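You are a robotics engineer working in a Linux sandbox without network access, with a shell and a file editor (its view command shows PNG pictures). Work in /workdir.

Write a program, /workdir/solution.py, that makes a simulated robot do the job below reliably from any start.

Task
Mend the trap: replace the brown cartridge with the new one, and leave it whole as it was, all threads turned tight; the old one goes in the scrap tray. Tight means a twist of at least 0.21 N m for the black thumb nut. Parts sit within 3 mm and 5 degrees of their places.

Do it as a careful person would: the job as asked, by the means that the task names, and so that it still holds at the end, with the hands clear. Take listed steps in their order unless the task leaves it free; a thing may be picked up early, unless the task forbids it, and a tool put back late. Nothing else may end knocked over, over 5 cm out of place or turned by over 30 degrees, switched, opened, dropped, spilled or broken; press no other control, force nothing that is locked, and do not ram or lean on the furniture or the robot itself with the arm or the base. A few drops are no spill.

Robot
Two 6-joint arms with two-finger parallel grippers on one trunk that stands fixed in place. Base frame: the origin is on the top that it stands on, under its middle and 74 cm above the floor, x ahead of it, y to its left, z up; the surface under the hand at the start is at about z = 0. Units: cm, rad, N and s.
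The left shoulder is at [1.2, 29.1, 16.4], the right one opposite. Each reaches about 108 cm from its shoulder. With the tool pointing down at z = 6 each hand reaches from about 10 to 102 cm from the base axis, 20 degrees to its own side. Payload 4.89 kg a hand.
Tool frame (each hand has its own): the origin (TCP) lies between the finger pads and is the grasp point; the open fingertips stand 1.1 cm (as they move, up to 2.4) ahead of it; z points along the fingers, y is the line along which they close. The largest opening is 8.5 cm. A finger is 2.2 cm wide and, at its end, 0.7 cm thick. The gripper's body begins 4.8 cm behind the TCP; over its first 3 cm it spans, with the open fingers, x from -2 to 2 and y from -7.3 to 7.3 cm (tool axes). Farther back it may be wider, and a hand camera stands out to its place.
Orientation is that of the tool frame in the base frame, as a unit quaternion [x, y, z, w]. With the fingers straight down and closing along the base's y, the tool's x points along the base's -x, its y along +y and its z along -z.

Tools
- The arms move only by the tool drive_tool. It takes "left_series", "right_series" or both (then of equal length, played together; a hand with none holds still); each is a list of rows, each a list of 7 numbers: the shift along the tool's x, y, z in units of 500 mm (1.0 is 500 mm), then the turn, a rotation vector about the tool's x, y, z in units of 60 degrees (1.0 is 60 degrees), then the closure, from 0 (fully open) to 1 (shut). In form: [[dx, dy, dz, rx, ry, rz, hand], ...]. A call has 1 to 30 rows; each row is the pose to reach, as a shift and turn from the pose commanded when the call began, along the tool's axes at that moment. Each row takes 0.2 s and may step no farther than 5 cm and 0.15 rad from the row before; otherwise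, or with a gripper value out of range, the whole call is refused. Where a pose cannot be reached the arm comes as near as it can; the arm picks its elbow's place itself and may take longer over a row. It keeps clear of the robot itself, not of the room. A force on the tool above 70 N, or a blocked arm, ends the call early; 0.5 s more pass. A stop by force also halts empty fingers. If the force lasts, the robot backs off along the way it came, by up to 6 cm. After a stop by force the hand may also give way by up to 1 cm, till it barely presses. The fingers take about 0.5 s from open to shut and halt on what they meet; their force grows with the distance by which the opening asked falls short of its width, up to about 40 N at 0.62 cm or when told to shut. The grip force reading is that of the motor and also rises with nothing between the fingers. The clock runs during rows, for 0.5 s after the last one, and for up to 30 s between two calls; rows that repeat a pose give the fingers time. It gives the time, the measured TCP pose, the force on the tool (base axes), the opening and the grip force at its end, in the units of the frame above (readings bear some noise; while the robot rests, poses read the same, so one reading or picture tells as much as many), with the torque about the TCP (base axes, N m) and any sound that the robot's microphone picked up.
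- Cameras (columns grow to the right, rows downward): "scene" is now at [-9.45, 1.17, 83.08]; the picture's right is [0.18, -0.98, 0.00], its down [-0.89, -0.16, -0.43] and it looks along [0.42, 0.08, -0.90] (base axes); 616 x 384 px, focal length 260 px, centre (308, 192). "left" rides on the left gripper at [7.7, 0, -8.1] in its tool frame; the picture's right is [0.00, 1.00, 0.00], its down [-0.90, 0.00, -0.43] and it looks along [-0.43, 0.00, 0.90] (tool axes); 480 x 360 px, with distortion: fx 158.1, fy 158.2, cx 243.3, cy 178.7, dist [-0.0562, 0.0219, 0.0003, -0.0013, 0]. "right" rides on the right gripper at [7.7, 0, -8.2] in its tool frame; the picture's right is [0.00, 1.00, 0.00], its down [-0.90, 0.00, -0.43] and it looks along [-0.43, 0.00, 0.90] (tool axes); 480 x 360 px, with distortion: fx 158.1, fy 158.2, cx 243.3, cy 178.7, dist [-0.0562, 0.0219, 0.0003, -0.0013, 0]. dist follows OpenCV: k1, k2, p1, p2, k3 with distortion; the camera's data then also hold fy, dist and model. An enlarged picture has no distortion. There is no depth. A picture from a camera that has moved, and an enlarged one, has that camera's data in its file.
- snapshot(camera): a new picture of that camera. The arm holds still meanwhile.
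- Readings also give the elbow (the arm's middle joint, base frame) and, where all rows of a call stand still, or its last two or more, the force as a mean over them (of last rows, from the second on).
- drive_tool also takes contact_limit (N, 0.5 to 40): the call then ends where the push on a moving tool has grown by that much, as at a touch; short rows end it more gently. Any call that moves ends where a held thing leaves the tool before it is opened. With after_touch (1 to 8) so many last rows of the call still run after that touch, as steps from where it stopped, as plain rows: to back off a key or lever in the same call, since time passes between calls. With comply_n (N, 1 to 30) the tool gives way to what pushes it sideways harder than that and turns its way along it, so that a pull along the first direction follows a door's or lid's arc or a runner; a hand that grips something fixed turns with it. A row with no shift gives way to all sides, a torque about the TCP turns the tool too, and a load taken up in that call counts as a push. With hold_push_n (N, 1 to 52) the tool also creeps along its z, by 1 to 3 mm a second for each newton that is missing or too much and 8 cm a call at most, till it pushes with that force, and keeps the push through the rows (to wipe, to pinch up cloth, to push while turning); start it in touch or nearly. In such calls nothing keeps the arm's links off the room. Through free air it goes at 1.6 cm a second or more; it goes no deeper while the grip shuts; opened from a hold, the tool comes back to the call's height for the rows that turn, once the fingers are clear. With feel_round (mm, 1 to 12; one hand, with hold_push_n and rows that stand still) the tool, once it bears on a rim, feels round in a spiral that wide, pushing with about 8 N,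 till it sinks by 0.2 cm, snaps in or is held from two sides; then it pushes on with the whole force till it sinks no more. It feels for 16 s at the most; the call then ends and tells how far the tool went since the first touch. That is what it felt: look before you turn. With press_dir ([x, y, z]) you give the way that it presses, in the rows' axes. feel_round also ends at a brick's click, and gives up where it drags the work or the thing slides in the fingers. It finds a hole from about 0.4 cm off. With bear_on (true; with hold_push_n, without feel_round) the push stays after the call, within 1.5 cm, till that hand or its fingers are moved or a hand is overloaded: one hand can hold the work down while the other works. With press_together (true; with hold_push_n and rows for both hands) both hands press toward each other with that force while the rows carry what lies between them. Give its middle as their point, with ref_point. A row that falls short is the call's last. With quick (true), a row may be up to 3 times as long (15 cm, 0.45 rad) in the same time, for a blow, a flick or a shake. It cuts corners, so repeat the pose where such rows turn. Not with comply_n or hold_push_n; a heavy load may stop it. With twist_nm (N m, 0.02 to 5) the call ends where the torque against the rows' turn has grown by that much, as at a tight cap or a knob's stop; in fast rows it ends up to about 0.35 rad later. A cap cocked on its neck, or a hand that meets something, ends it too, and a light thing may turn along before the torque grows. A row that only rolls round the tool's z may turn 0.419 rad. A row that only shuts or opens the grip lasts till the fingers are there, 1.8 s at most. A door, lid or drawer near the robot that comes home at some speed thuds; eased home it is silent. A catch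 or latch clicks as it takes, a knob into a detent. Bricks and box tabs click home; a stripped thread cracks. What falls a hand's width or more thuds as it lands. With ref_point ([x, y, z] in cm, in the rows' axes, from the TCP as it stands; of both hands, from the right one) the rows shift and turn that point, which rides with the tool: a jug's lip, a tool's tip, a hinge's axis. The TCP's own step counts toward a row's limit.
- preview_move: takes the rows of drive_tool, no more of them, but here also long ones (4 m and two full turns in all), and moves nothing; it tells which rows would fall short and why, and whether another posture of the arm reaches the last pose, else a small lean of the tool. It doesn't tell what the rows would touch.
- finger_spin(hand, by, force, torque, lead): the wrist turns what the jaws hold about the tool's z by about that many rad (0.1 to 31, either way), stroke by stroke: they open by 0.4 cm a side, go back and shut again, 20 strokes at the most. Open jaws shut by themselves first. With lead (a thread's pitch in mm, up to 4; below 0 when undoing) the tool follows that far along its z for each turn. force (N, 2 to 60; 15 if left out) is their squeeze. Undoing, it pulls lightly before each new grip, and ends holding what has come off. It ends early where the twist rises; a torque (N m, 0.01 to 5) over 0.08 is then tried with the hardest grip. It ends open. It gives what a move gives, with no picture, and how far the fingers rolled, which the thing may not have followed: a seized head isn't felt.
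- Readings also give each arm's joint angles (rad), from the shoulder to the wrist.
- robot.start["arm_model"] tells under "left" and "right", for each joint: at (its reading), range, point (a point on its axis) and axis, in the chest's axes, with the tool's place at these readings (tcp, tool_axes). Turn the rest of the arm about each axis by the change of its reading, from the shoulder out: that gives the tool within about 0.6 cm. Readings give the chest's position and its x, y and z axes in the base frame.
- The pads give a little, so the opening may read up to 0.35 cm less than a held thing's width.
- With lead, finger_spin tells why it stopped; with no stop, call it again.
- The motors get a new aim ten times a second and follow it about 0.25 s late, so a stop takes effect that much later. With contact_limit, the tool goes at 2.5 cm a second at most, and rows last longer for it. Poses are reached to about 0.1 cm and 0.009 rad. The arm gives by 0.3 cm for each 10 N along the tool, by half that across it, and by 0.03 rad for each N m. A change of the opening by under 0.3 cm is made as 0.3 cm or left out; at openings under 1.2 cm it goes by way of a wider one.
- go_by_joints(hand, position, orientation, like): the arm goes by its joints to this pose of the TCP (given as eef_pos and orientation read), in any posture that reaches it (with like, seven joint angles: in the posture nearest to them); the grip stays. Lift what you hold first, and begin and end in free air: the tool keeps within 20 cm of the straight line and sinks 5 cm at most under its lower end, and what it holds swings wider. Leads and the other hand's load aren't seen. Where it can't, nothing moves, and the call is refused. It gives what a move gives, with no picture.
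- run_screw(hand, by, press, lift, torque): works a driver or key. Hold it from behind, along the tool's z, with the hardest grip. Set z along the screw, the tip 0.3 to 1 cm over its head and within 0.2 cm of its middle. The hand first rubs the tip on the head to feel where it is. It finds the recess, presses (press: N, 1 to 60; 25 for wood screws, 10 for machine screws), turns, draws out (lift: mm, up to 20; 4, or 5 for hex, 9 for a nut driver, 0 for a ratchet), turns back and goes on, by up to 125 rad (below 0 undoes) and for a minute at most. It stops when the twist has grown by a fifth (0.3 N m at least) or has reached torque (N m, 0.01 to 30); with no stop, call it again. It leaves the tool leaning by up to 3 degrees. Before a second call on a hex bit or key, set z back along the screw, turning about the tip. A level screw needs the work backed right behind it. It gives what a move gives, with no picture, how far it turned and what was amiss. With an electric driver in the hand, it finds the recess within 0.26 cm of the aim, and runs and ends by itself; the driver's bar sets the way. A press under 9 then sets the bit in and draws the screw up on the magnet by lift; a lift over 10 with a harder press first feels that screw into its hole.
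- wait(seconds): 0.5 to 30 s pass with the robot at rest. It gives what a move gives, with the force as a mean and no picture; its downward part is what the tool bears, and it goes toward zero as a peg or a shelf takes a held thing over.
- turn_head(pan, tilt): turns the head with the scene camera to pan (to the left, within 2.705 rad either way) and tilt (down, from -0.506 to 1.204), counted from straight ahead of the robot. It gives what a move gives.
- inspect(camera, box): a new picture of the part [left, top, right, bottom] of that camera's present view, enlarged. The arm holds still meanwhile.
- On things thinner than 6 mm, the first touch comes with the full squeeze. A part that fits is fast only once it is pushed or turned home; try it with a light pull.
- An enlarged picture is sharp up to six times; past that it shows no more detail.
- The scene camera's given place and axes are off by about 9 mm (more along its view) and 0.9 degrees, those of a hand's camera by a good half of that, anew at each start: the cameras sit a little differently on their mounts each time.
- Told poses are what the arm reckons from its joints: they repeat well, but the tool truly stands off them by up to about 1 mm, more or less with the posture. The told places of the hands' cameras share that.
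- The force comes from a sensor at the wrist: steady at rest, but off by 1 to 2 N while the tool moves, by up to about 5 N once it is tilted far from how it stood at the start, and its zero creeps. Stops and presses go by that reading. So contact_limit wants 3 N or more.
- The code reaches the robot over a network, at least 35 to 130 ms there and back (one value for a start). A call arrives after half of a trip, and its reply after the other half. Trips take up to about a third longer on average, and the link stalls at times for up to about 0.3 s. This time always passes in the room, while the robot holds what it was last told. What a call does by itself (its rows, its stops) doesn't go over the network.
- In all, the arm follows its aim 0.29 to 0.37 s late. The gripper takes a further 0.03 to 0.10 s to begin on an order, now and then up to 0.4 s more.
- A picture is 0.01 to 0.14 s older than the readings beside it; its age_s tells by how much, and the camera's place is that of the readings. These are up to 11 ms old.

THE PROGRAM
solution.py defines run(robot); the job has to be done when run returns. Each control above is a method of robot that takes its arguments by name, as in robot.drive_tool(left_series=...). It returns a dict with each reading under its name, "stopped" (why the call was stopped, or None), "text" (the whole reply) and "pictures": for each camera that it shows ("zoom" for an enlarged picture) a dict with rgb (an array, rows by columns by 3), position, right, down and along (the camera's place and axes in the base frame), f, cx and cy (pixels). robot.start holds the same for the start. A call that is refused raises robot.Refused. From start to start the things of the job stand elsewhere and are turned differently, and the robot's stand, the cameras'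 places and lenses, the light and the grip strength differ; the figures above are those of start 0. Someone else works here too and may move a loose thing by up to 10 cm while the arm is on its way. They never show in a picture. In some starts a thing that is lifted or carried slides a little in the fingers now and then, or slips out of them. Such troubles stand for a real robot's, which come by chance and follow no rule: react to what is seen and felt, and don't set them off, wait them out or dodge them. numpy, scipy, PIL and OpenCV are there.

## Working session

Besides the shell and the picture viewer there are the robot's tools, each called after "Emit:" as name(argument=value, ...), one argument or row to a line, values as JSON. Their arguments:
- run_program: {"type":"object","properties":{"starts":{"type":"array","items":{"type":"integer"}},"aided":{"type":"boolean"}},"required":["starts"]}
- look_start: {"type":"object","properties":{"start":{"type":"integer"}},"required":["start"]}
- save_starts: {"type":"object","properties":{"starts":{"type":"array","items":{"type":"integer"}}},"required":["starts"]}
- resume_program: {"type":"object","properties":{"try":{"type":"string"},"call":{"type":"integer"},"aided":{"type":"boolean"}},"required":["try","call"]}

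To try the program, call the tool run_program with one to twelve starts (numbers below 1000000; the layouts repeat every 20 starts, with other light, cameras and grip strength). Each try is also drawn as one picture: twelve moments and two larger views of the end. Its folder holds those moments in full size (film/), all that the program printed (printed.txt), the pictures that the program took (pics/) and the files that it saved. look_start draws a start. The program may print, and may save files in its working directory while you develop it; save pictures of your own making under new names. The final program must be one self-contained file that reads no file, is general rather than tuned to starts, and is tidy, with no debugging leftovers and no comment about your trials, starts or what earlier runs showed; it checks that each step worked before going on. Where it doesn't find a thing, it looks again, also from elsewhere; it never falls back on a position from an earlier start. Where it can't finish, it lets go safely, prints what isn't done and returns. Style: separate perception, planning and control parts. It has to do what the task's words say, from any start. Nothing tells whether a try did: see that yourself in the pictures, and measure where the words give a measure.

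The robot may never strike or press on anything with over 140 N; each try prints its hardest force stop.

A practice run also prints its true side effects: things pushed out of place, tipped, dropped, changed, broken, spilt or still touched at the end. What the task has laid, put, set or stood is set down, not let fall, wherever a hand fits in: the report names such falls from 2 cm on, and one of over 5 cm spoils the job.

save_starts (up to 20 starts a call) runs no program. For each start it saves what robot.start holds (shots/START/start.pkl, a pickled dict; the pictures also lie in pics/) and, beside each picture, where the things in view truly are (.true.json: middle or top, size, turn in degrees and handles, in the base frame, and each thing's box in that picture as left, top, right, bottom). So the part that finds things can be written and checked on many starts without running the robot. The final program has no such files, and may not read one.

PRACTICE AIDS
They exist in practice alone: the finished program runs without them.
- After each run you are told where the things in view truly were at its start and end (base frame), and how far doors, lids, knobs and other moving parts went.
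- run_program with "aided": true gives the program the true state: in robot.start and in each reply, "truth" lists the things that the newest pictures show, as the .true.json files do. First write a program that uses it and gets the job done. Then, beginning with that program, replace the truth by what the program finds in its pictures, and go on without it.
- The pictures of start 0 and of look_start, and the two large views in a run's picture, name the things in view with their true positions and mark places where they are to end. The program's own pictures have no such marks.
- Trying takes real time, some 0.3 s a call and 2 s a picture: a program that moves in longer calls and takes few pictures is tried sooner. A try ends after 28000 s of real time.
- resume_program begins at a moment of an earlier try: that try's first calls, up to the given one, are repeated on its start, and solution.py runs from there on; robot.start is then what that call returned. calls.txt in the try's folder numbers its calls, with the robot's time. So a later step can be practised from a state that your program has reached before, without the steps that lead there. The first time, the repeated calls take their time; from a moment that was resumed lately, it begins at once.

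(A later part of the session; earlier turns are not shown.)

```bash
cd /workdir && sed -n 1,520p solution.py
```

```text
"""Mend the trap: swap the brown cartridge for the new one and screw the trap tight again.

The program has five parts: the shapes of the things, perception, planning, control and the job.
Lengths are in cm, angles in rad, forces in N and twists in N m.
"""
from dataclasses import dataclass, replace
from itertools import islice, product

import cv2
import numpy as np
from scipy import ndimage
from scipy.optimize import least_squares
from scipy.spatial.transform import Rotation

# ======================================================================================
# Shapes
# ======================================================================================

UP = np.array([0.0, 0.0, 1.0])
FULL_OPENING = 8.5
PLAY, LEAST_PLAY = 1.7, 0.7     # how much wider than a part the jaws open, and in a tight spot


def spin(yaw):
    """The rotation matrix of a turn about the vertical."""
    c, s = np.cos(yaw), np.sin(yaw)
    return np.array([[c, -s, 0.0], [s, c, 0.0], [0.0, 0.0, 1.0]])


def turn_about(axis, angle):
    return Rotation.from_rotvec(angle * np.eye(3)[axis]).as_matrix()


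def at(point, z):
    """The point moved up or down to the height z."""
    return np.array([point[0], point[1], z], float)


def apart(a, b):
    """The level distance between two points."""
    return float(np.hypot(a[0] - b[0], a[1] - b[1]))


def wrap(angle, period=2 * np.pi):
    return (angle + period / 2) % period - period / 2


@dataclass
class Solid:
    """A box, or a cylinder about its own z, with its place in the base frame."""
    half: np.ndarray
    round: bool
    centre: np.ndarray
    axes: np.ndarray

    @property
    def upright(self):
        return self.axes[2, 2] > 0.9

    @property
    def lying(self):
        return abs(self.axes[2, 2]) < 0.1

    @property
    def top(self):
        return self.centre[2] + self.extent(UP)

    @property
    def foot(self):
        return self.centre[2] - self.extent(UP)

    @property
    def length_axis(self):
        """The direction of a lying cylinder's axis or of a box's length; a standing cylinder has none."""
        if not self.round:
            return self.axes[:, 0]
        return self.axes[:, 2] if self.lying else None

    def extent(self, direction):
        """How far it reaches from its centre in a direction."""
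        x, y, z = np.abs(direction @ self.axes) * self.half
        return (np.hypot(x, y) if self.round else x + y) + z

    def spans(self, points):
        """Which points lie over or under this level box."""
        return (np.abs((points - self.centre) @ self.axes)[..., :2] < self.half[:2]).all(axis=-1)

    def runs_into(self, other):
        """Whether the other solid reaches well into this one."""
        steps = np.linspace(-0.6, 0.6, 7)
        inner = self.to_base(np.stack(np.meshgrid(steps, steps, steps), axis=-1) * self.half)
        x, y, z = np.abs((inner - other.centre) @ other.axes / other.half).T
        return bool(np.any(np.maximum(np.hypot(x, y) if other.round else np.maximum(x, y), z) < 1))

    def moved(self, shift=(0, 0, 0), yaw=0.0):
        """Shifted, and turned about its own middle."""
        return Solid(self.half, self.round, self.centre + shift, spin(yaw) @ self.axes)

    def placed(self, origin, yaw):
        """Carried along with its frame, which is turned and then put at the origin."""
        return Solid(self.half, self.round, spin(yaw) @ self.centre + origin, spin(yaw) @ self.axes)

    def piece(self, radius, low, high):
        """The cylinder about the same axis between two heights above this one's foot end."""
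        middle = self.to_base(((low + high) / 2 - self.half[2]) * UP)
        return Solid(np.array([radius, radius, (high - low) / 2]), True, middle, self.axes)

    def to_base(self, points):
        return points @ self.axes.T + self.centre

    def corners(self):
        """Points whose convex hull is the solid."""
        if self.round:
            a = np.linspace(0, 2 * np.pi, 24, endpoint=False)
            flat = np.c_[np.cos(a), np.sin(a)]
        else:
            flat = np.array([[1, 1], [1, -1], [-1, -1], [-1, 1]])
        ends = [np.c_[flat, np.full(len(flat), z)] for z in (-1, 1)]
        return self.to_base(np.vstack(ends) * self.half)

    def edges(self, eye, spacing=0.25):
        """Points on the edges seen from the eye, the edges' directions there (both in the
        solid's own axes), and which of the points lie on its outline."""
        eye = (eye - self.centre) @ self.axes
        runs = self._round_edges(eye, spacing) if self.round else self._box_edges(eye, spacing)
        return (np.vstack([p for p, _, _ in runs]),
                np.vstack([np.broadcast_to(d, p.shape) for p, d, _ in runs]),
                np.concatenate([np.broadcast_to(o, len(p)) for p, _, o in runs]))

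    def _round_edges(self, eye, spacing):
        radius, height = self.half[0], self.half[2]
        a = np.linspace(0, 2 * np.pi, int(2 * np.pi * radius / spacing), endpoint=False)
        out, along = np.c_[np.cos(a), np.sin(a), 0 * a], np.c_[-np.sin(a), np.cos(a), 0 * a]
        side_seen = out @ eye > radius
        runs = []
        for end in (-1, 1):
            end_seen = end * eye[2] > height
            seen = side_seen | end_seen
            runs.append((radius * out[seen] + end * height * UP, along[seen],
                         (side_seen != end_seen)[seen]))
        distance = np.hypot(eye[0], eye[1])
        if distance > radius:
            steps = np.arange(spacing - height, height - spacing / 2, spacing)
            for side in (-1, 1):
                a = np.arctan2(eye[1], eye[0]) + side * np.arccos(radius / distance)
                runs.append((radius * spin(a)[:, 0] + np.outer(steps, UP), UP, True))
        return runs

    def _box_edges(self, eye, spacing):
        runs, unit = [], np.eye(3)
        for k in range(3):
            i, j = (k + 1) % 3, (k + 2) % 3
            count = max(1, int(2 * self.half[k] / spacing) - 1)
            steps = np.linspace(-self.half[k], self.half[k], count + 2)[1:-1]
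            for si, sj in ((1, 1), (1, -1), (-1, 1), (-1, -1)):
                first, second = si * eye[i] > self.half[i], sj * eye[j] > self.half[j]
                if first or second:
                    middle = si * self.half[i] * unit[i] + sj * self.half[j] * unit[j]
                    runs.append((middle + np.outer(steps, unit[k]), unit[k], first != second))
        return runs


def box(half_x, half_y, foot, top, place=(0, 0), yaw=0.0):
    return Solid(np.array([half_x, half_y, (top - foot) / 2]), False,
                 at(place, (foot + top) / 2), spin(yaw))


def drum(radius, foot, top, place=(0, 0)):
    return Solid(np.array([radius, radius, (top - foot) / 2]), True,
                 at(place, (foot + top) / 2), np.eye(3))


@dataclass(frozen=True)
class Kind:
    """A kind of loose part: its size, where it sits on the trap and how it is gripped."""
    name: str
    half: tuple      # half sizes, standing upright
    round: bool
    seat: float      # height of its foot on the trap
    hang: float      # how far its foot hangs under the grasp point

    @property
    def height(self):
        return 2 * self.half[2]

    @property
    def width(self):
        return 2 * self.half[1]

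    @property
    def opening(self):
        return self.width + PLAY

    @property
    def slide(self):
        """How far it may slide down in the fingers and still be held."""
        return max(1.5, self.half[2])

    def standing(self, place, foot=0.0, yaw=0.0):
        return Solid(np.array(self.half), self.round, at(place, foot + self.half[2]), spin(yaw))

    def rest_poses(self):
        """The ways in which it can come to rest at the origin, upright first."""
        half, quarter = np.array(self.half), np.pi / 2
        turns = ([(0, 0.0), (0, np.pi), (1, quarter), (1, -quarter)] if self.round else [(0, 0.0), (0, quarter)])
        return [Solid(half, self.round, np.abs(axes[2]) @ half * UP, axes)
                for axes in (turn_about(*turn) for turn in turns)]


NUT = Kind("thumb nut", (1.45, 1.45, 0.9), True, 11.5, 2.55)
BAR = Kind("clamp bar", (5.8, 1.2, 0.6), False, 10.3, 2.55)
HOOD = Kind("hood", (2.9, 2.9, 3.5), True, 3.3, 6.0)
OLD = Kind("brown cartridge", (2.0, 2.0, 2.75), True, 3.3, 5.0)
NEW = Kind("new cartridge", (2.0, 2.0, 2.75), True, 3.3, 5.0)

STUD_OFFSET, STUD_TOP = 4.4, 12.8
THREAD_PITCH, THREAD_START = 0.125, 12.2    # a nut's foot is this high where the thread begins
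TRAP_TOP = NUT.seat + NUT.height
NUT_HEAD, NUT_COLLAR = (1.45, 0.55, 1.8), (0.9, 0.0, 0.55)    # radius, from and to which height
BORE, BAR_HOLE = 0.9, 0.5                   # radii of the holes in a cartridge's foot and in the bar
HOOD_BAND = (2.9, 1.15)                     # radius and height of the blue band
RIBS = 24                                   # round a cartridge
TRAY_HALF, TRAY_FLOOR, TRAY_RIM = (8.5, 6.5), 0.4, 4.0


@dataclass
class Trap:
    """The trap's middle on the bench, and the direction of the line through its studs."""
    place: np.ndarray
    yaw: float

    def stud(self, side):
        return self.place + side * STUD_OFFSET * spin(self.yaw)[:, 0]

    def base(self):
        """Plate, ports and body."""
        return [box(8.6, 5.05, 0.0, 0.3, self.place, self.yaw),
                box(8.9, 1.7, 0.3, 3.9, self.place, self.yaw),
                box(5.62, 4.46, 0.3, 3.9, self.place, self.yaw)]

    def posts(self):
        """The studs, and the spigot that takes the cartridge."""
        return [drum(0.4, 3.9, STUD_TOP, self.stud(side)) for side in (-1, 1)] + [drum(0.7, 3.9, 5.0, self.place)]

    def whole(self):
        """The solids of the whole trap from the bottom up; the fourth encloses the hood."""
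        return self.base() + [drum(3.3, 3.9, BAR.seat, self.place).moved(yaw=self.yaw),
                              BAR.standing(self.place, BAR.seat, self.yaw),
                              NUT.standing(self.stud(-1), NUT.seat, self.yaw),
                              NUT.standing(self.stud(1), NUT.seat, self.yaw)]


# ======================================================================================
# Perception
# ======================================================================================

HAND_MOUNT_ERROR = np.array([0.4] * 3 + [0.012] * 3)
SCENE_MOUNT_ERROR = np.array([1.0] * 3 + [0.016] * 3)
UNREADABLE = (ValueError, cv2.error)     # raised by a picture in which nothing can be made out


class View:
    """An undistorted picture with its camera; hiders are solids that block the sight."""

    def __init__(self, picture, mount=np.zeros(6), hiders=()):
        self.told_eye = np.array(picture["position"], float)
        self.told_axes = np.array([picture[key] for key in ("right", "down", "along")], float)
        self.focal = float(picture["f"])
        self.middle = np.array([picture["cx"], picture["cy"]], float)
        self.image = white_balanced(cv2.GaussianBlur(np.float32(picture["rgb"]), (0, 0), 0.8))
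        self.hiders = list(hiders)
        self.remount(mount)

    def remount(self, mount):
        """Correct the told camera by a shift and a rotation vector, both in its own axes."""
        self.eye = self.told_eye + mount[:3] @ self.told_axes
        self.axes = Rotation.from_rotvec(mount[3:]).as_matrix() @ self.told_axes

    def project(self, points):
        local = (points - self.eye) @ self.axes.T
        return local[..., :2] / np.maximum(local[..., 2:], 0.5) * self.focal + self.middle

    def scale(self, point):
        """Pixels per cm at a point."""
        return self.focal / max((point - self.eye) @ self.axes[2], 0.5)

    def sample(self, pixels, image=None, border=cv2.BORDER_REPLICATE):
        image = self.image if image is None else image
        if not pixels.size:
            return np.zeros(pixels.shape[:-1] + image.shape[2:], image.dtype)
        grid = np.float32(pixels).reshape(len(pixels), -1, 2)
        values = cv2.remap(image, grid, None, cv2.INTER_LINEAR, borderMode=border)
        return values.reshape(pixels.shape[:-1] + image.shape[2:])

    def cover(self, solids, margin=3, filled=True):
        """The mask of the pixels that the solids, or only their outlines, cover."""
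        mask = np.zeros(self.image.shape[:2], np.uint8)
        for solid in solids:
            hull = cv2.convexHull(np.int32(np.round(self.project(solid.corners()))))
            if filled:
                cv2.fillConvexPoly(mask, hull, 1)
            cv2.polylines(mask, [hull], True, 1, 2 * margin + 1)
        return mask

    def open_to(self, target, others=()):
        """The mask of the pixels where nothing stands before the target point."""
        reach = np.linalg.norm(target - self.eye)
        nearer = [s for s in others if np.linalg.norm(s.centre - self.eye) < reach]
        mask = 1 - self.cover(self.hiders + nearer)
        mask[:3] = mask[-3:] = mask[:, :3] = mask[:, -3:] = 0
        return mask

    def shows(self, pixels, mask):
        """Which pixels lie in the mask; those outside the picture count as its border."""
        pixels = np.clip(np.round(pixels), 0, np.array(mask.shape[::-1]) - 1).astype(int)
        return mask[pixels[..., 1], pixels[..., 0]] > 0

    def takes_in(self, solid, others):
        """Whether the view would show nearly all of the solid."""
        return self.shows(self.project(solid.corners()), self.open_to(solid.centre, others)).mean() > 0.8

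    def from_above(self, place, reach, z, scale):
        """The level plane at height z round a place: its points, their colours, which are seen."""
        steps = np.arange(-reach, reach, 1 / scale)
        x, y = np.meshgrid(place[0] + steps, place[1] + steps, indexing="ij")
        points = np.stack([x, y, np.full_like(x, z)], axis=-1)
        pixels = self.project(points)
        blur = 0.45 * self.scale(at(place, z)) / scale
        image = cv2.GaussianBlur(self.image, (0, 0), blur) if blur > 0.8 else self.image
        return points, self.sample(pixels, image), self.shows(pixels, self.open_to(self.eye))


def white_balanced(image):
    """The image with its grey things, which are most of it, made truly grey."""
    pixels = image[::4, ::4].reshape(-1, 3) + 4
    spread = np.ptp(pixels, axis=1) / pixels.max(axis=1)
    grey = pixels[spread <= max(0.3, np.quantile(spread, 0.2))]
    return image / np.median(grey / grey.mean(axis=1, keepdims=True), axis=0).astype(np.float32)


def shares(colours):
    """Red, green and blue as parts of their sum."""
    return np.moveaxis((colours + 3) / (colours + 3).sum(axis=-1, keepdims=True), -1, 0)


def is_red(colours):
    red, green, blue = shares(colours)
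    return (red > 0.5) & (green - blue < 0.4 * (red - blue))


def is_yellow(colours):
    red, green, blue = shares(colours)
    return (red - blue > 0.22) & (green - blue > 0.42 * (red - blue))


def edge_directions(image, floor):
    """Per pixel, the cosine and sine of twice the gradient's angle, fading where it is faint."""
    log = np.log(image + 12)
    du, dv = cv2.Sobel(log, -1, 1, 0) / 8, cv2.Sobel(log, -1, 0, 1) / 8
    field = np.stack([(du * du - dv * dv).sum(-1), (2 * du * dv).sum(-1)], axis=-1)
    return field / ((du * du + dv * dv).sum(-1, keepdims=True) + floor ** 2)


# ---- Fitting solids to edges ----------------------------------------------------------

@dataclass
class Trace:
    """Points on a solid's edges (in its own axes), their pixels and the edges' normals there."""
    points: np.ndarray
    pixels: np.ndarray
    normals: np.ndarray

    def __getitem__(self, keep):
        return Trace(self.points[keep], self.pixels[keep], self.normals[keep])

    def misses(self, view, solid):
        """How far, in pixels, the solid's edges pass by the traced ones."""
        return ((view.project(solid.to_base(self.points)) - self.pixels) * self.normals).sum(axis=1)


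def expected_edges(view, solid, mask, outline=True, top=False):
    """Where the solid's outline and the rim of its top show in the view."""
    points, directions, on_outline = solid.edges(view.eye)
    on_top = solid.to_base(points)[:, 2] > solid.top - 0.05
    keep = (on_outline & outline) | (on_top & top)
    points, directions = points[keep], directions[keep]
    pixels = view.project(solid.to_base(points))
    along = view.project(solid.to_base(points + 0.01 * directions)) - pixels
    normals = along[:, ::-1] * [1, -1] / (np.linalg.norm(along, axis=1, keepdims=True) + 1e-9)
    return Trace(points, pixels, normals)[view.shows(pixels, mask)]


def snapped(view, trace, reach, faintest=0.03):
    """The trace moved onto the nearest clear edges within reach; points with none are left out."""
    steps = np.arange(-reach - 2, reach + 3)
    across = steps[None, :, None, None] * trace.normals[:, None, None]
    along = np.arange(-2, 3)[None, None, :, None] * (trace.normals[:, ::-1] * [1, -1])[:, None, None]
    profiles = view.sample(trace.pixels[:, None, None] + across + along).mean(axis=2)
    level = np.linalg.norm(profiles, axis=-1).mean(axis=1, keepdims=True) + 30
    slope = np.linalg.norm(profiles[:, 2:] - profiles[:, :-2], axis=-1) / level
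    before, here, after = slope[:, :-2], slope[:, 1:-1], slope[:, 2:]
    nearness = np.exp(-0.5 * (steps[2:-2] / (0.6 * reach)) ** 2)
    merit = np.minimum(here, 0.25) * nearness * ((here > before) & (here >= after) & (here > faintest))
    best = np.arange(len(merit)), merit.argmax(axis=1)
    bend = np.minimum(before[best] - 2 * here[best] + after[best], -1e-9)
    offsets = steps[2:-2][best[1]] + np.clip(0.5 * (before[best] - after[best]) / bend, -0.5, 0.5)
    moved = Trace(trace.points, trace.pixels + offsets[:, None] * trace.normals, trace.normals)
    return moved[merit[best] > 0]


def trap_edges(view, solids):
    """The edges of the whole trap that show in the view, by the solid's number."""
    traces = {}
    for number in (0, 2, 4, 5, 6):
        mask = view.open_to(view.eye) * (1 - view.cover(solids[number + 1:]))
        traces[number] = expected_edges(view, solids[number], mask, number >= 4, number <= 4)
    return traces


def slid_into_place(view, traces, reach):
    """The traces shifted and scaled as a whole to where they match the picture's edges best."""
    pixels = np.vstack([trace.pixels for trace in traces.values()])[::2]
    normals = np.vstack([trace.normals for trace in traces.values()])[::2]
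    wanted = np.c_[normals[:, 0] ** 2 - normals[:, 1] ** 2, 2 * normals[:, 0] * normals[:, 1]]
    field = edge_directions(cv2.GaussianBlur(view.image, (0, 0), 1.5), 0.02)
    steps = np.linspace(-reach, reach, 2 * int(reach / 2) + 1)
    shifts = np.stack(np.meshgrid(steps, steps), axis=-1).reshape(-1, 2)
    middle, options = pixels.mean(axis=0), []
    for size in (0.95, 0.975, 1.0, 1.025, 1.05):
        moved = (middle + size * (pixels - middle))[None] + shifts[:, None]
        match = (view.sample(moved, field) * wanted).sum(axis=(1, 2))
        options.append((match.max(), size, shifts[match.argmax()]))
    _, size, shift = max(options, key=lambda option: option[0])
    return {number: Trace(t.points, middle + size * (t.pixels - middle) + shift, t.normals)
            for number, t in traces.items()}


def calibrate(views, trap, mount_error, trap_error):
    """Fit the camera's mount and the trap's pose together to views of the whole trap.

    Returns both, and the share of the trap's edges that the worst view bears out."""
    guess = np.r_[np.zeros(6), trap.place[:2], trap.yaw]
    error = np.r_[mount_error, trap_error]

    def arranged(values):
        for view in views:
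            view.remount(values[:6])
        return Trap(at(values[6:8], 0), values[8])

    def residuals(values, found):
        solids = arranged(values).whole()
        return np.concatenate([trace.misses(view, solids[number]) for view, number, trace in found]
                              + [(values - guess) / error])

    values = guess
    for stage, reach in enumerate((7, 7, 4, 3)):
        solids, found = arranged(values).whole(), []
        for view in views:
            traces = trap_edges(view, solids)
            if sum(len(trace.points) for trace in traces.values()) < 60:
                return values[:6], trap, 0.0
            if stage == 0:
                slack = 2.5 * np.hypot(mount_error[0], trap_error[0])
                traces = slid_into_place(view, traces, min(slack * view.scale(solids[4].centre), 60))
            found += [(view, number, snapped(view, trace, reach)) for number, trace in traces.items()]
        values = least_squares(residuals, values, args=(found,), x_scale=error, loss="cauchy",
                               f_scale=0.25 * reach, max_nfev=30).x
    trap = arranged(values)
    return values[:6], trap, min(trap_support(view, trap) for view in views)


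def trap_support(view, trap, numbers=(0, 2, 4, 5, 6), reach=2):
    """The share of the edges of these solids of the whole trap that the view bears out."""
    traces = [trace for number, trace in trap_edges(view, trap.whole()).items() if number in numbers]
    found = sum(len(snapped(view, trace, reach).points) for trace in traces)
    return found / max(sum(len(trace.points) for trace in traces), 1)


# ---- Coloured things ------------------------------------------------------------------

def coloured_patches(view, place, reach, z, test):
    """The patches of a colour in the plane at height z, the largest first, each as its bounding
    rectangle: middle, length, width and direction."""
    scale = 5
    points, colours, seen = view.from_above(place, reach, z, scale)
    mask = cv2.morphologyEx(np.uint8(test(colours) & seen), cv2.MORPH_CLOSE, np.ones((3, 3)))
    count, labels, stats, _ = cv2.connectedComponentsWithStats(mask)
    patches = []
    for label in 1 + np.argsort(-stats[1:count, cv2.CC_STAT_AREA])[:8]:
        middle, (a, b), angle = cv2.minAreaRect(np.float32(points[labels == label][:, :2]))
        patches.append((at(middle, z), max(a, b), min(a, b), np.radians(angle + 90 * (a < b))))
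    return patches


def spot_traps(view, place, reach):
    """Rough poses of what may be the whole trap, going by the red of its bar."""
    patches = coloured_patches(view, place, reach, BAR.seat + BAR.height / 2, is_red)
    return [Trap(at(middle, 0), wrap(yaw - np.pi / 2, np.pi) + np.pi / 2)
            for middle, length, width, yaw in patches if 4.5 < length < 14 and 1.3 < width < 5]


def find_tray(view, place, reach):
    for middle, length, width, yaw in coloured_patches(view, place, reach, 0.8 * TRAY_RIM, is_yellow):
        if abs(length - 2 * TRAY_HALF[0]) < 2.5 and abs(width - 2 * TRAY_HALF[1]) < 2.5:
            return box(*TRAY_HALF, 0.0, TRAY_RIM, middle, yaw)
    return None


# ---- Loose parts ----------------------------------------------------------------------

def ramp(value, low, high):
    return np.clip((value - low) / (high - low), 0, 1)


def circle(solid, radius, height, count):
    """Points round a cylinder's axis, at a height above its foot end."""
    a = np.linspace(0, 2 * np.pi, count, endpoint=False)
    return solid.to_base(np.c_[radius * np.cos(a), radius * np.sin(a), 0 * a + height - solid.half[2]])
```

Emit:
run_program(
  starts=[83,84,85,86,87,88,89,90,91,92,93,94],
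  aided=false,
)

```text
start 83: the program ran to its end; ended at 1251 s after 655 calls; force stops 0; side effects: none; picture: runs/033_start83/film.png
truly, at the start (base frame, cm): new cartridge middle [31.8, -22.0, 2.8], turned -147.0 degrees; clear trap hood middle [28.5, -5.0, 6.8], turned -90.0 degrees; red clamp bar middle [28.5, -5.0, 10.9], turned -90.0 degrees; black thumb nut middle [28.5, -0.6, 12.4], turned -90.0 degrees; black thumb nut middle [28.5, -9.4, 12.4], turned -90.0 degrees; brown cartridge middle [28.5, -5.0, 6.1], turned -90.0 degrees; scrap tray top [30.5, 19.0, 0.4], turned -90.0 degrees; leaflet middle [51.8, 2.9, 13.3], turned -86.0 degrees; cream stem knob middle [43.5, -36.0, 2.8], turned 90.0 degrees; cream stem knob middle [43.5, -30.0, 2.8], turned 90.0 degrees; leaflet middle [61.9, -62.0, 13.3], turned -90.0 degrees; cream stem knob middle [36.9, -36.0, 2.8], turned -90.0 degrees; cream stem knob middle [36.9, -30.0, 2.8], turned -90.0 degrees; scrap tray middle [30.5, 19.0, 2.0], turned -90.0 degrees; fittings board middle [33.5, -33.0, 1.5], turned -90.0 degrees; centring ring middle [32.9, -36.0, 1.8], turned -90.0 degrees
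truly, at the end (base frame, cm): new cartridge middle [28.5, -5.0, 6.1], turned 48.0 degrees; clear trap hood middle [28.5, -5.0, 6.8], turned -90.0 degrees; red clamp bar middle [28.5, -5.0, 10.9], turned -90.0 degrees; black thumb nut middle [28.5, -0.6, 12.4], turned -88.0 degrees; black thumb nut middle [28.5, -9.4, 12.4], turned -86.0 degrees; brown cartridge middle [30.3, 19.2, 3.2], turned -90.0 degrees; scrap tray top [30.5, 19.0, 0.4], turned -90.0 degrees; scrap tray middle [30.5, 19.0, 2.0], turned -90.0 degrees; leaflet middle [51.8, 2.9, 13.3], turned -86.0 degrees

start 84: the program ran to its end; ended at 1279 s after 667 calls; force stops 0; side effects: none; picture: runs/033_start84/film.png
truly, at the start (base frame, cm): new cartridge middle [39.4, -5.3, 2.8], turned 163.0 degrees; clear trap hood middle [28.5, -5.0, 6.8], turned -90.0 degrees; red clamp bar middle [28.5, -5.0, 10.9], turned -90.0 degrees; black thumb nut middle [28.5, -0.6, 12.4], turned -90.0 degrees; black thumb nut middle [28.5, -9.4, 12.4], turned -90.0 degrees; brown cartridge middle [28.5, -5.0, 6.1], turned -90.0 degrees; scrap tray top [30.5, 19.0, 0.4], turned -90.0 degrees; leaflet middle [59.4, -13.8, 13.3], turned -93.0 degrees; cream stem knob middle [43.5, -30.0, 2.8], turned 90.0 degrees; cream stem knob middle [43.5, -36.0, 2.8], turned 90.0 degrees; cream stem knob middle [36.9, -30.0, 2.8], turned -90.0 degrees; cream stem knob middle [36.9, -36.0, 2.8], turned -90.0 degrees; fittings board middle [33.5, -33.0, 1.5], turned -90.0 degrees; centring ring middle [32.9, -30.0, 1.8], turned -90.0 degrees; centring ring middle [32.9, -36.0, 1.8], turned -90.0 degrees; hose nipple middle [28.3, -30.0, 2.6], turned -90.0 degrees
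truly, at the end (base frame, cm): new cartridge middle [28.5, -4.9, 6.1], turned 163.0 degrees; clear trap hood middle [28.5, -5.0, 6.8], turned -90.0 degrees; red clamp bar middle [28.5, -5.0, 10.9], turned -90.0 degrees; black thumb nut middle [28.5, -0.6, 12.4], turned -94.0 degrees; black thumb nut middle [28.5, -9.4, 12.4], turned -80.0 degrees; brown cartridge middle [30.3, 19.1, 3.2], turned -90.0 degrees; scrap tray top [30.5, 19.0, 0.4], turned -90.0 degrees; scrap tray middle [30.5, 19.0, 2.0], turned -90.0 degrees

start 85: the program ran to its end; ended at 1286 s after 676 calls; force stops 0; side effects: none; picture: runs/033_start85/film.png
truly, at the start (base frame, cm): new cartridge middle [6.6, -11.2, 2.8], turned 131.0 degrees; clear trap hood middle [28.5, -5.0, 6.8], turned -90.0 degrees; red clamp bar middle [28.5, -5.0, 10.9], turned -90.0 degrees; black thumb nut middle [28.5, -0.6, 12.4], turned -90.0 degrees; black thumb nut middle [28.5, -9.4, 12.4], turned -90.0 degrees; brown cartridge middle [28.5, -5.0, 6.1], turned -90.0 degrees; scrap tray top [30.5, 19.0, 0.4], turned -90.0 degrees; leaflet middle [61.1, 6.5, 13.3], turned -92.0 degrees; cream stem knob middle [43.5, -36.0, 2.8], turned 90.0 degrees; cream stem knob middle [43.5, -30.0, 2.8], turned 90.0 degrees; cream stem knob middle [36.9, -36.0, 2.8], turned -90.0 degrees; cream stem knob middle [36.9, -30.0, 2.8], turned -90.0 degrees; scrap tray middle [30.5, 19.0, 2.0], turned -90.0 degrees; fittings board middle [33.5, -33.0, 1.5], turned -90.0 degrees; centring ring middle [32.9, -36.0, 1.8], turned -90.0 degrees; centring ring middle [32.9, -30.0, 1.8], turned -90.0 degrees
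truly, at the end (base frame, cm): new cartridge middle [28.5, -5.0, 6.1], turned 80.0 degrees; clear trap hood middle [28.5, -5.0, 6.8], turned -90.0 degrees; red clamp bar middle [28.5, -5.1, 10.9], turned 90.0 degrees; black thumb nut middle [28.5, -0.6, 12.4], turned -96.0 degrees; black thumb nut middle [28.5, -9.4, 12.4], turned -81.0 degrees; brown cartridge middle [30.1, 19.2, 3.2], turned -97.0 degrees; scrap tray top [30.5, 19.0, 0.4], turned -90.0 degrees; scrap tray middle [30.5, 19.0, 2.0], turned -90.0 degrees; leaflet middle [61.1, 6.5, 13.3], turned -92.0 degrees

start 86: the program ran to its end; ended at 776 s after 439 calls; force stops 0; side effects: none; picture: runs/033_start86/film.png
truly, at the start (base frame, cm): new cartridge middle [40.3, -16.9, 2.8], turned 77.0 degrees; clear trap hood middle [28.5, -5.0, 6.8], turned -90.0 degrees; red clamp bar middle [28.5, -5.0, 10.9], turned -90.0 degrees; black thumb nut middle [28.5, -0.6, 12.4], turned -90.0 degrees; black thumb nut middle [28.5, -9.4, 12.4], turned -90.0 degrees; brown cartridge middle [28.5, -5.0, 6.1], turned -90.0 degrees; scrap tray top [30.5, 19.0, 0.4], turned -90.0 degrees; leaflet middle [59.6, -0.6, 13.3], turned -92.0 degrees; cream stem knob middle [43.5, -30.0, 2.8], turned 90.0 degrees; cream stem knob middle [43.5, -36.0, 2.8], turned 90.0 degrees; cream stem knob middle [36.9, -30.0, 2.8], turned -90.0 degrees; cream stem knob middle [36.9, -36.0, 2.8], turned -90.0 degrees; scrap tray middle [30.5, 19.0, 2.0], turned -90.0 degrees; fittings board middle [33.5, -33.0, 1.5], turned -90.0 degrees; centring ring middle [32.9, -30.0, 1.8], turned -90.0 degrees; centring ring middle [32.9, -36.0, 1.8], turned -90.0 degrees
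truly, at the end (base frame, cm): new cartridge middle [28.5, -5.0, 6.1], turned 77.0 degrees; clear trap hood middle [28.5, -4.9, 6.8], turned -90.0 degrees; red clamp bar middle [28.5, -5.1, 10.9], turned -91.0 degrees; black thumb nut middle [28.5, -0.6, 12.9], turned 84.0 degrees; black thumb nut middle [22.3, -6.1, 1.5], turned -99.0 degrees; brown cartridge middle [30.2, 19.1, 3.2], turned -90.0 degrees; scrap tray top [30.5, 19.0, 0.4], turned -90.0 degrees; knurled union nut middle [23.5, -29.7, 1.9], turned -90.0 degrees; hose nipple middle [28.3, -30.0, 2.6], turned -90.0 degrees; centring ring middle [32.9, -30.0, 1.8], turned -90.0 degrees; cream stem knob middle [36.9, -30.0, 2.8], turned -90.0 degrees; scrap tray middle [30.5, 19.0, 2.0], turned -90.0 degrees; knurled union nut middle [23.5, -36.3, 1.9], turned -90.0 degrees; blanking plug middle [28.3, -36.0, 2.6], turned -90.0 degrees; cream stem knob middle [43.5, -30.0, 2.8], turned 90.0 degrees
Stopped: the hand cannot get at the thumb nut. Not done: put on the first nut; turn both nuts tight; check the trap and the scrap tray.

start 87: the program ran to its end; ended at 1191 s after 637 calls; force stops 0; side effects: none; picture: runs/033_start87/film.png
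truly, at the start (base frame, cm): new cartridge middle [23.5, 12.3, 2.8], turned -87.0 degrees; clear trap hood middle [23.5, 0.0, 6.8], turned -90.0 degrees; red clamp bar middle [23.5, 0.0, 10.9], turned -90.0 degrees; black thumb nut middle [23.5, 4.4, 12.4], turned -90.0 degrees; black thumb nut middle [23.5, -4.4, 12.4], turned -90.0 degrees; brown cartridge middle [23.5, 0.0, 6.1], turned -90.0 degrees; scrap tray top [25.5, 24.0, 0.4], turned -90.0 degrees; leaflet middle [51.6, 8.7, 13.3], turned -75.0 degrees; cream stem knob middle [38.5, -25.0, 2.8], turned 90.0 degrees; cream stem knob middle [38.5, -31.0, 2.8], turned 90.0 degrees; cream stem knob middle [31.9, -25.0, 2.8], turned -90.0 degrees; cream stem knob middle [31.9, -31.0, 2.8], turned -90.0 degrees; fittings board middle [28.5, -28.0, 1.5], turned -90.0 degrees; centring ring middle [27.9, -25.0, 1.8], turned -90.0 degrees
truly, at the end (base frame, cm): new cartridge middle [23.5, 0.0, 6.1], turned 95.0 degrees; clear trap hood middle [23.5, 0.1, 6.8], turned -90.0 degrees; red clamp bar middle [23.5, 0.0, 10.9], turned -90.0 degrees; black thumb nut middle [23.5, 4.4, 12.4], turned -88.0 degrees; black thumb nut middle [23.5, -4.4, 12.4], turned -95.0 degrees; brown cartridge middle [25.4, 23.9, 3.2], turned -90.0 degrees; scrap tray top [25.5, 24.0, 0.4], turned -90.0 degrees; scrap tray middle [25.5, 24.0, 2.0], turned -90.0 degrees; leaflet middle [51.6, 8.7, 13.3], turned -75.0 degrees

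start 88: the program ran to its end; ended at 1223 s after 670 calls; force stops 0; side effects: none; picture: runs/033_start88/film.png
truly, at the start (base frame, cm): new cartridge middle [14.3, -19.8, 2.8], turned 23.0 degrees; clear trap hood middle [28.5, -5.0, 6.8], turned -90.0 degrees; red clamp bar middle [28.5, -5.0, 10.9], turned -90.0 degrees; black thumb nut middle [28.5, -0.6, 12.4], turned -90.0 degrees; black thumb nut middle [28.5, -9.4, 12.4], turned -90.0 degrees; brown cartridge middle [28.5, -5.0, 6.1], turned -90.0 degrees; scrap tray top [30.5, 19.0, 0.4], turned -90.0 degrees; leaflet middle [52.1, 0.4, 13.3], turned -85.0 degrees; cream stem knob middle [43.5, -30.0, 2.8], turned 90.0 degrees; cream stem knob middle [43.5, -36.0, 2.8], turned 90.0 degrees; cream stem knob middle [36.9, -30.0, 2.8], turned -90.0 degrees; cream stem knob middle [36.9, -36.0, 2.8], turned -90.0 degrees; fittings board middle [33.5, -33.0, 1.5], turned -90.0 degrees; centring ring middle [32.9, -30.0, 1.8], turned -90.0 degrees; leaflet middle [61.9, -62.0, 13.3], turned -90.0 degrees; centring ring middle [32.9, -36.0, 1.8], turned -90.0 degrees
truly, at the end (base frame, cm): new cartridge middle [28.5, -5.0, 6.0], turned -142.0 degrees; clear trap hood middle [28.5, -5.0, 6.8], turned -90.0 degrees; red clamp bar middle [28.5, -5.0, 10.9], turned -90.0 degrees; black thumb nut middle [28.5, -0.6, 12.4], turned -92.0 degrees; black thumb nut middle [28.5, -9.4, 12.4], turned -88.0 degrees; brown cartridge middle [30.4, 19.2, 3.2], turned -90.0 degrees; scrap tray top [30.5, 19.0, 0.4], turned -90.0 degrees; scrap tray middle [30.5, 19.0, 2.0], turned -90.0 degrees; leaflet middle [52.1, 0.4, 13.3], turned -85.0 degrees

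start 89: the program ran to its end; ended at 1250 s after 687 calls; force stops 0; side effects: none; picture: runs/033_start89/film.png
truly, at the start (base frame, cm): new cartridge middle [11.8, -12.2, 2.8], turned -94.0 degrees; clear trap hood middle [23.5, 0.0, 6.8], turned -90.0 degrees; red clamp bar middle [23.5, 0.0, 10.9], turned -90.0 degrees; black thumb nut middle [23.5, 4.4, 12.4], turned -90.0 degrees; black thumb nut middle [23.5, -4.4, 12.4], turned -90.0 degrees; brown cartridge middle [23.5, 0.0, 6.1], turned -90.0 degrees; scrap tray top [25.5, 24.0, 0.4], turned -90.0 degrees; leaflet middle [45.8, 1.9, 13.3], turned -91.0 degrees; cream stem knob middle [38.5, -25.0, 2.8], turned 90.0 degrees; cream stem knob middle [38.5, -31.0, 2.8], turned 90.0 degrees; cream stem knob middle [31.9, -25.0, 2.8], turned -90.0 degrees; cream stem knob middle [31.9, -31.0, 2.8], turned -90.0 degrees; fittings board middle [28.5, -28.0, 1.5], turned -90.0 degrees; centring ring middle [27.9, -25.0, 1.8], turned -90.0 degrees; centring ring middle [27.9, -31.0, 1.8], turned -90.0 degrees; hose nipple middle [23.3, -25.0, 2.6], turned -90.0 degrees
truly, at the end (base frame, cm): new cartridge middle [23.5, 0.0, 6.1], turned 173.0 degrees; clear trap hood middle [23.4, 0.0, 6.8], turned -88.0 degrees; red clamp bar middle [23.6, 0.0, 10.9], turned -90.0 degrees; black thumb nut middle [23.5, 4.4, 12.4], turned -97.0 degrees; black thumb nut middle [23.5, -4.4, 12.4], turned -79.0 degrees; brown cartridge middle [25.4, 24.2, 3.2], turned -90.0 degrees; scrap tray top [25.5, 24.0, 0.4], turned -90.0 degrees; scrap tray middle [25.5, 24.0, 2.0], turned -90.0 degrees; leaflet middle [45.8, 1.9, 13.3], turned -91.0 degrees

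start 90: the program ran to its end; ended at 1290 s after 719 calls; force stops 0; side effects: none; picture: runs/033_start90/film.png
truly, at the start (base frame, cm): new cartridge middle [26.2, -15.5, 2.8], turned 112.0 degrees; clear trap hood middle [23.5, 0.0, 6.8], turned -90.0 degrees; red clamp bar middle [23.5, 0.0, 10.9], turned -90.0 degrees; black thumb nut middle [23.5, 4.4, 12.4], turned -90.0 degrees; black thumb nut middle [23.5, -4.4, 12.4], turned -90.0 degrees; brown cartridge middle [23.5, 0.0, 6.1], turned -90.0 degrees; scrap tray top [25.5, 24.0, 0.4], turned -90.0 degrees; leaflet middle [51.8, 2.8, 13.3], turned -96.0 degrees; cream stem knob middle [38.5, -25.0, 2.8], turned 90.0 degrees; cream stem knob middle [38.5, -31.0, 2.8], turned 90.0 degrees; cream stem knob middle [31.9, -25.0, 2.8], turned -90.0 degrees; cream stem knob middle [31.9, -31.0, 2.8], turned -90.0 degrees; fittings board middle [28.5, -28.0, 1.5], turned -90.0 degrees; centring ring middle [27.9, -25.0, 1.8], turned -90.0 degrees; centring ring middle [27.9, -31.0, 1.8], turned -90.0 degrees; scrap tray middle [25.5, 24.0, 2.0], turned -90.0 degrees
truly, at the end (base frame, cm): new cartridge middle [23.5, 0.0, 6.1], turned -112.0 degrees; clear trap hood middle [23.5, 0.0, 6.8], turned -90.0 degrees; red clamp bar middle [23.5, 0.0, 10.9], turned -90.0 degrees; black thumb nut middle [23.5, 4.4, 12.4], turned -95.0 degrees; black thumb nut middle [23.5, -4.4, 12.4], turned 28.0 degrees; brown cartridge middle [25.4, 24.0, 3.2], turned -91.0 degrees; scrap tray top [25.5, 24.0, 0.4], turned -90.0 degrees; scrap tray middle [25.5, 24.0, 2.0], turned -90.0 degrees; leaflet middle [51.8, 2.8, 13.3], turned -96.0 degrees

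start 91: the program ran to its end; ended at 1205 s after 642 calls; force stops 0; side effects: none; picture: runs/033_start91/film.png
truly, at the start (base frame, cm): new cartridge middle [15.5, 0.2, 2.8], turned -22.0 degrees; clear trap hood middle [23.5, 5.0, 6.8], turned -90.0 degrees; red clamp bar middle [23.5, 5.0, 10.9], turned -90.0 degrees; black thumb nut middle [23.5, 9.4, 12.4], turned -90.0 degrees; black thumb nut middle [23.5, 0.6, 12.4], turned -90.0 degrees; brown cartridge middle [23.5, 5.0, 6.1], turned -90.0 degrees; scrap tray top [25.5, 29.0, 0.4], turned -90.0 degrees; leaflet middle [51.0, 8.1, 13.3], turned -79.0 degrees; cream stem knob middle [38.5, -20.0, 2.8], turned 90.0 degrees; scrap tray middle [25.5, 29.0, 2.0], turned -90.0 degrees; cream stem knob middle [31.9, -20.0, 2.8], turned -90.0 degrees; cream stem knob middle [38.5, -26.0, 2.8], turned 90.0 degrees; cream stem knob middle [31.9, -26.0, 2.8], turned -90.0 degrees; fittings board middle [28.5, -23.0, 1.5], turned -90.0 degrees; centring ring middle [27.9, -20.0, 1.8], turned -90.0 degrees
truly, at the end (base frame, cm): new cartridge middle [23.5, 5.1, 6.1], turned 68.0 degrees; clear trap hood middle [23.6, 5.0, 6.8], turned -90.0 degrees; red clamp bar middle [23.5, 5.0, 10.9], turned -90.0 degrees; black thumb nut middle [23.5, 9.4, 12.4], turned -87.0 degrees; black thumb nut middle [23.5, 0.6, 12.4], turned -86.0 degrees; brown cartridge middle [25.6, 28.9, 3.2], turned -90.0 degrees; scrap tray top [25.5, 29.0, 0.4], turned -90.0 degrees; scrap tray middle [25.5, 29.0, 2.0], turned -90.0 degrees; leaflet middle [51.0, 8.1, 13.3], turned -79.0 degrees

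start 92: the program ran to its end; ended at 1220 s after 673 calls; force stops 0; side effects: none; picture: runs/033_start92/film.png
truly, at the start (base frame, cm): new cartridge middle [33.8, 4.1, 2.8], turned -74.0 degrees; clear trap hood middle [23.5, 0.0, 6.8], turned -90.0 degrees; red clamp bar middle [23.5, 0.0, 10.9], turned -90.0 degrees; black thumb nut middle [23.5, 4.4, 12.4], turned -90.0 degrees; black thumb nut middle [23.5, -4.4, 12.4], turned -90.0 degrees; brown cartridge middle [23.5, 0.0, 6.1], turned -90.0 degrees; scrap tray top [25.5, 24.0, 0.4], turned -90.0 degrees; leaflet middle [48.8, 3.1, 13.3], turned -94.0 degrees; cream stem knob middle [38.5, -25.0, 2.8], turned 90.0 degrees; cream stem knob middle [31.9, -25.0, 2.8], turned -90.0 degrees; cream stem knob middle [38.5, -31.0, 2.8], turned 90.0 degrees; cream stem knob middle [31.9, -31.0, 2.8], turned -90.0 degrees
truly, at the end (base frame, cm): new cartridge middle [23.5, 0.0, 6.1], turned -75.0 degrees; clear trap hood middle [23.5, 0.0, 6.8], turned -90.0 degrees; red clamp bar middle [23.6, 0.0, 10.9], turned -90.0 degrees; black thumb nut middle [23.5, 4.4, 12.4], turned -92.0 degrees; black thumb nut middle [23.5, -4.4, 12.4], turned -83.0 degrees; brown cartridge middle [25.4, 24.0, 3.2], turned -90.0 degrees; scrap tray top [25.5, 24.0, 0.4], turned -90.0 degrees; scrap tray middle [25.5, 24.0, 2.0], turned -90.0 degrees; leaflet middle [48.8, 3.1, 13.3], turned -94.0 degrees

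start 93: the program ran to its end; ended at 1426 s after 782 calls; force stops 0; side effects: none; picture: runs/033_start93/film.png
truly, at the start (base frame, cm): new cartridge middle [16.7, -17.6, 2.8], turned -60.0 degrees; clear trap hood middle [28.5, -5.0, 6.8], turned -90.0 degrees; red clamp bar middle [28.5, -5.0, 10.9], turned -90.0 degrees; black thumb nut middle [28.5, -0.6, 12.4], turned -90.0 degrees; black thumb nut middle [28.5, -9.4, 12.4], turned -90.0 degrees; brown cartridge middle [28.5, -5.0, 6.1], turned -90.0 degrees; scrap tray top [30.5, 19.0, 0.4], turned -90.0 degrees; leaflet middle [58.4, -16.0, 13.3], turned -91.0 degrees; leaflet middle [61.9, -62.0, 13.3], turned -90.0 degrees; cream stem knob middle [43.5, -36.0, 2.8], turned 90.0 degrees; cream stem knob middle [43.5, -30.0, 2.8], turned 90.0 degrees; cream stem knob middle [36.9, -36.0, 2.8], turned -90.0 degrees; cream stem knob middle [36.9, -30.0, 2.8], turned -90.0 degrees; fittings board middle [33.5, -33.0, 1.5], turned -90.0 degrees; centring ring middle [32.9, -36.0, 1.8], turned -90.0 degrees; centring ring middle [32.9, -30.0, 1.8], turned -90.0 degrees
truly, at the end (base frame, cm): new cartridge middle [28.5, -4.9, 6.1], turned -102.0 degrees; clear trap hood middle [28.5, -4.9, 6.8], turned -73.0 degrees; red clamp bar middle [28.5, -5.0, 10.9], turned -90.0 degrees; black thumb nut middle [28.5, -0.6, 12.4], turned -94.0 degrees; black thumb nut middle [28.5, -9.4, 12.4], turned -82.0 degrees; brown cartridge middle [30.2, 19.2, 3.2], turned -97.0 degrees; scrap tray top [30.6, 19.1, 0.4], turned -90.0 degrees; scrap tray middle [30.6, 19.1, 2.0], turned -90.0 degrees

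start 94: the program ran to its end; ended at 1249 s after 646 calls; force stops 0; side effects: none; picture: runs/033_start94/film.png
truly, at the start (base frame, cm): new cartridge middle [43.8, -0.2, 2.8], turned 101.0 degrees; clear trap hood middle [28.5, -5.0, 6.8], turned -90.0 degrees; red clamp bar middle [28.5, -5.0, 10.9], turned -90.0 degrees; black thumb nut middle [28.5, -0.6, 12.4], turned -90.0 degrees; black thumb nut middle [28.5, -9.4, 12.4], turned -90.0 degrees; brown cartridge middle [28.5, -5.0, 6.1], turned -90.0 degrees; scrap tray top [30.5, 19.0, 0.4], turned -90.0 degrees; cream stem knob middle [43.5, -30.0, 2.8], turned 90.0 degrees; cream stem knob middle [43.5, -36.0, 2.8], turned 90.0 degrees; cream stem knob middle [36.9, -30.0, 2.8], turned -90.0 degrees; cream stem knob middle [36.9, -36.0, 2.8], turned -90.0 degrees; fittings board middle [33.5, -33.0, 1.5], turned -90.0 degrees; centring ring middle [32.9, -30.0, 1.8], turned -90.0 degrees; leaflet middle [60.6, 0.4, 13.3], turned -86.0 degrees; centring ring middle [32.9, -36.0, 1.8], turned -90.0 degrees; hose nipple middle [28.3, -30.0, 2.6], turned -90.0 degrees
truly, at the end (base frame, cm): new cartridge middle [28.5, -5.0, 6.1], turned 116.0 degrees; clear trap hood middle [28.5, -5.0, 6.8], turned -90.0 degrees; red clamp bar middle [28.5, -5.0, 10.9], turned -89.0 degrees; black thumb nut middle [28.5, -0.6, 12.4], turned -92.0 degrees; black thumb nut middle [28.5, -9.4, 12.4], turned -83.0 degrees; brown cartridge middle [30.2, 19.1, 3.2], turned -90.0 degrees; scrap tray top [30.5, 19.0, 0.4], turned -90.0 degrees; scrap tray middle [30.5, 19.0, 2.0], turned -90.0 degrees; leaflet middle [60.6, 0.4, 13.3], turned -86.0 degrees
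```

```bash
cd /workdir && ls runs/033_start86 runs/033_start86/pics | tail -40; tail -70 runs/033_start86/calls.txt | cut -c1-220
```

```text
387_zoom.json
387_zoom.png
390_zoom.json
390_zoom.png
398_zoom.json
398_zoom.png
404_zoom.json
404_zoom.png
407_zoom.json
407_zoom.png
414_zoom.json
414_zoom.png
421_zoom.json
421_zoom.png
424_zoom.json
424_zoom.png
431_zoom.json
431_zoom.png
437_zoom.json
437_zoom.png
441_zoom.json
441_zoom.png
448_zoom.json
448_zoom.png
454_zoom.json
454_zoom.png
457_zoom.json
457_zoom.png
464_zoom.json
464_zoom.png
471_zoom.json
471_zoom.png
474_zoom.json
474_zoom.png
481_zoom.json
481_zoom.png
487_zoom.json
487_zoom.png
491_zoom.json
491_zoom.png
370 663.1 s drive_tool
371 663.2 s inspect
372 670.4 s drive_tool
373 671.5 s drive_tool
374 671.6 s inspect
375 673.0 s drive_tool
376 674.9 s drive_tool
377 675.0 s preview_move
378 676.3 s drive_tool
379 678.4 s drive_tool
380 680.3 s drive_tool
381 680.4 s inspect
382 681.8 s preview_move
383 683.1 s drive_tool
384 685.2 s drive_tool
385 687.1 s drive_tool
386 688.4 s drive_tool
387 688.5 s inspect
388 695.7 s drive_tool
389 696.8 s drive_tool
390 696.9 s inspect
391 698.4 s drive_tool
392 700.3 s drive_tool
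393 700.4 s preview_move
394 701.7 s drive_tool
395 703.8 s drive_tool
396 705.6 s drive_tool
397 705.7 s inspect
398 707.1 s preview_move
399 708.4 s drive_tool
400 710.5 s drive_tool
401 712.4 s drive_tool
402 713.7 s drive_tool
403 713.8 s inspect
404 721.2 s drive_tool
405 722.3 s drive_tool
406 722.4 s inspect
407 723.8 s drive_tool
408 725.8 s drive_tool
409 725.8 s preview_move
410 727.1 s drive_tool
411 729.2 s drive_tool
412 731.1 s drive_tool
413 731.2 s inspect
414 732.6 s preview_move
415 733.9 s drive_tool
416 736.0 s drive_tool
417 737.9 s drive_tool
418 739.2 s drive_tool
419 739.3 s inspect
420 746.6 s drive_tool
421 747.6 s drive_tool
422 747.7 s inspect
423 749.2 s drive_tool
424 751.1 s drive_tool
425 751.2 s preview_move
426 752.5 s drive_tool
427 754.6 s drive_tool
428 756.5 s drive_tool
429 756.6 s inspect
430 758.0 s preview_move
431 759.3 s drive_tool
432 761.4 s drive_tool
433 763.3 s drive_tool
434 764.6 s drive_tool
435 764.7 s inspect
436 771.9 s drive_tool
437 773.0 s drive_tool
438 773.1 s inspect
439 776.3 s drive_tool
```

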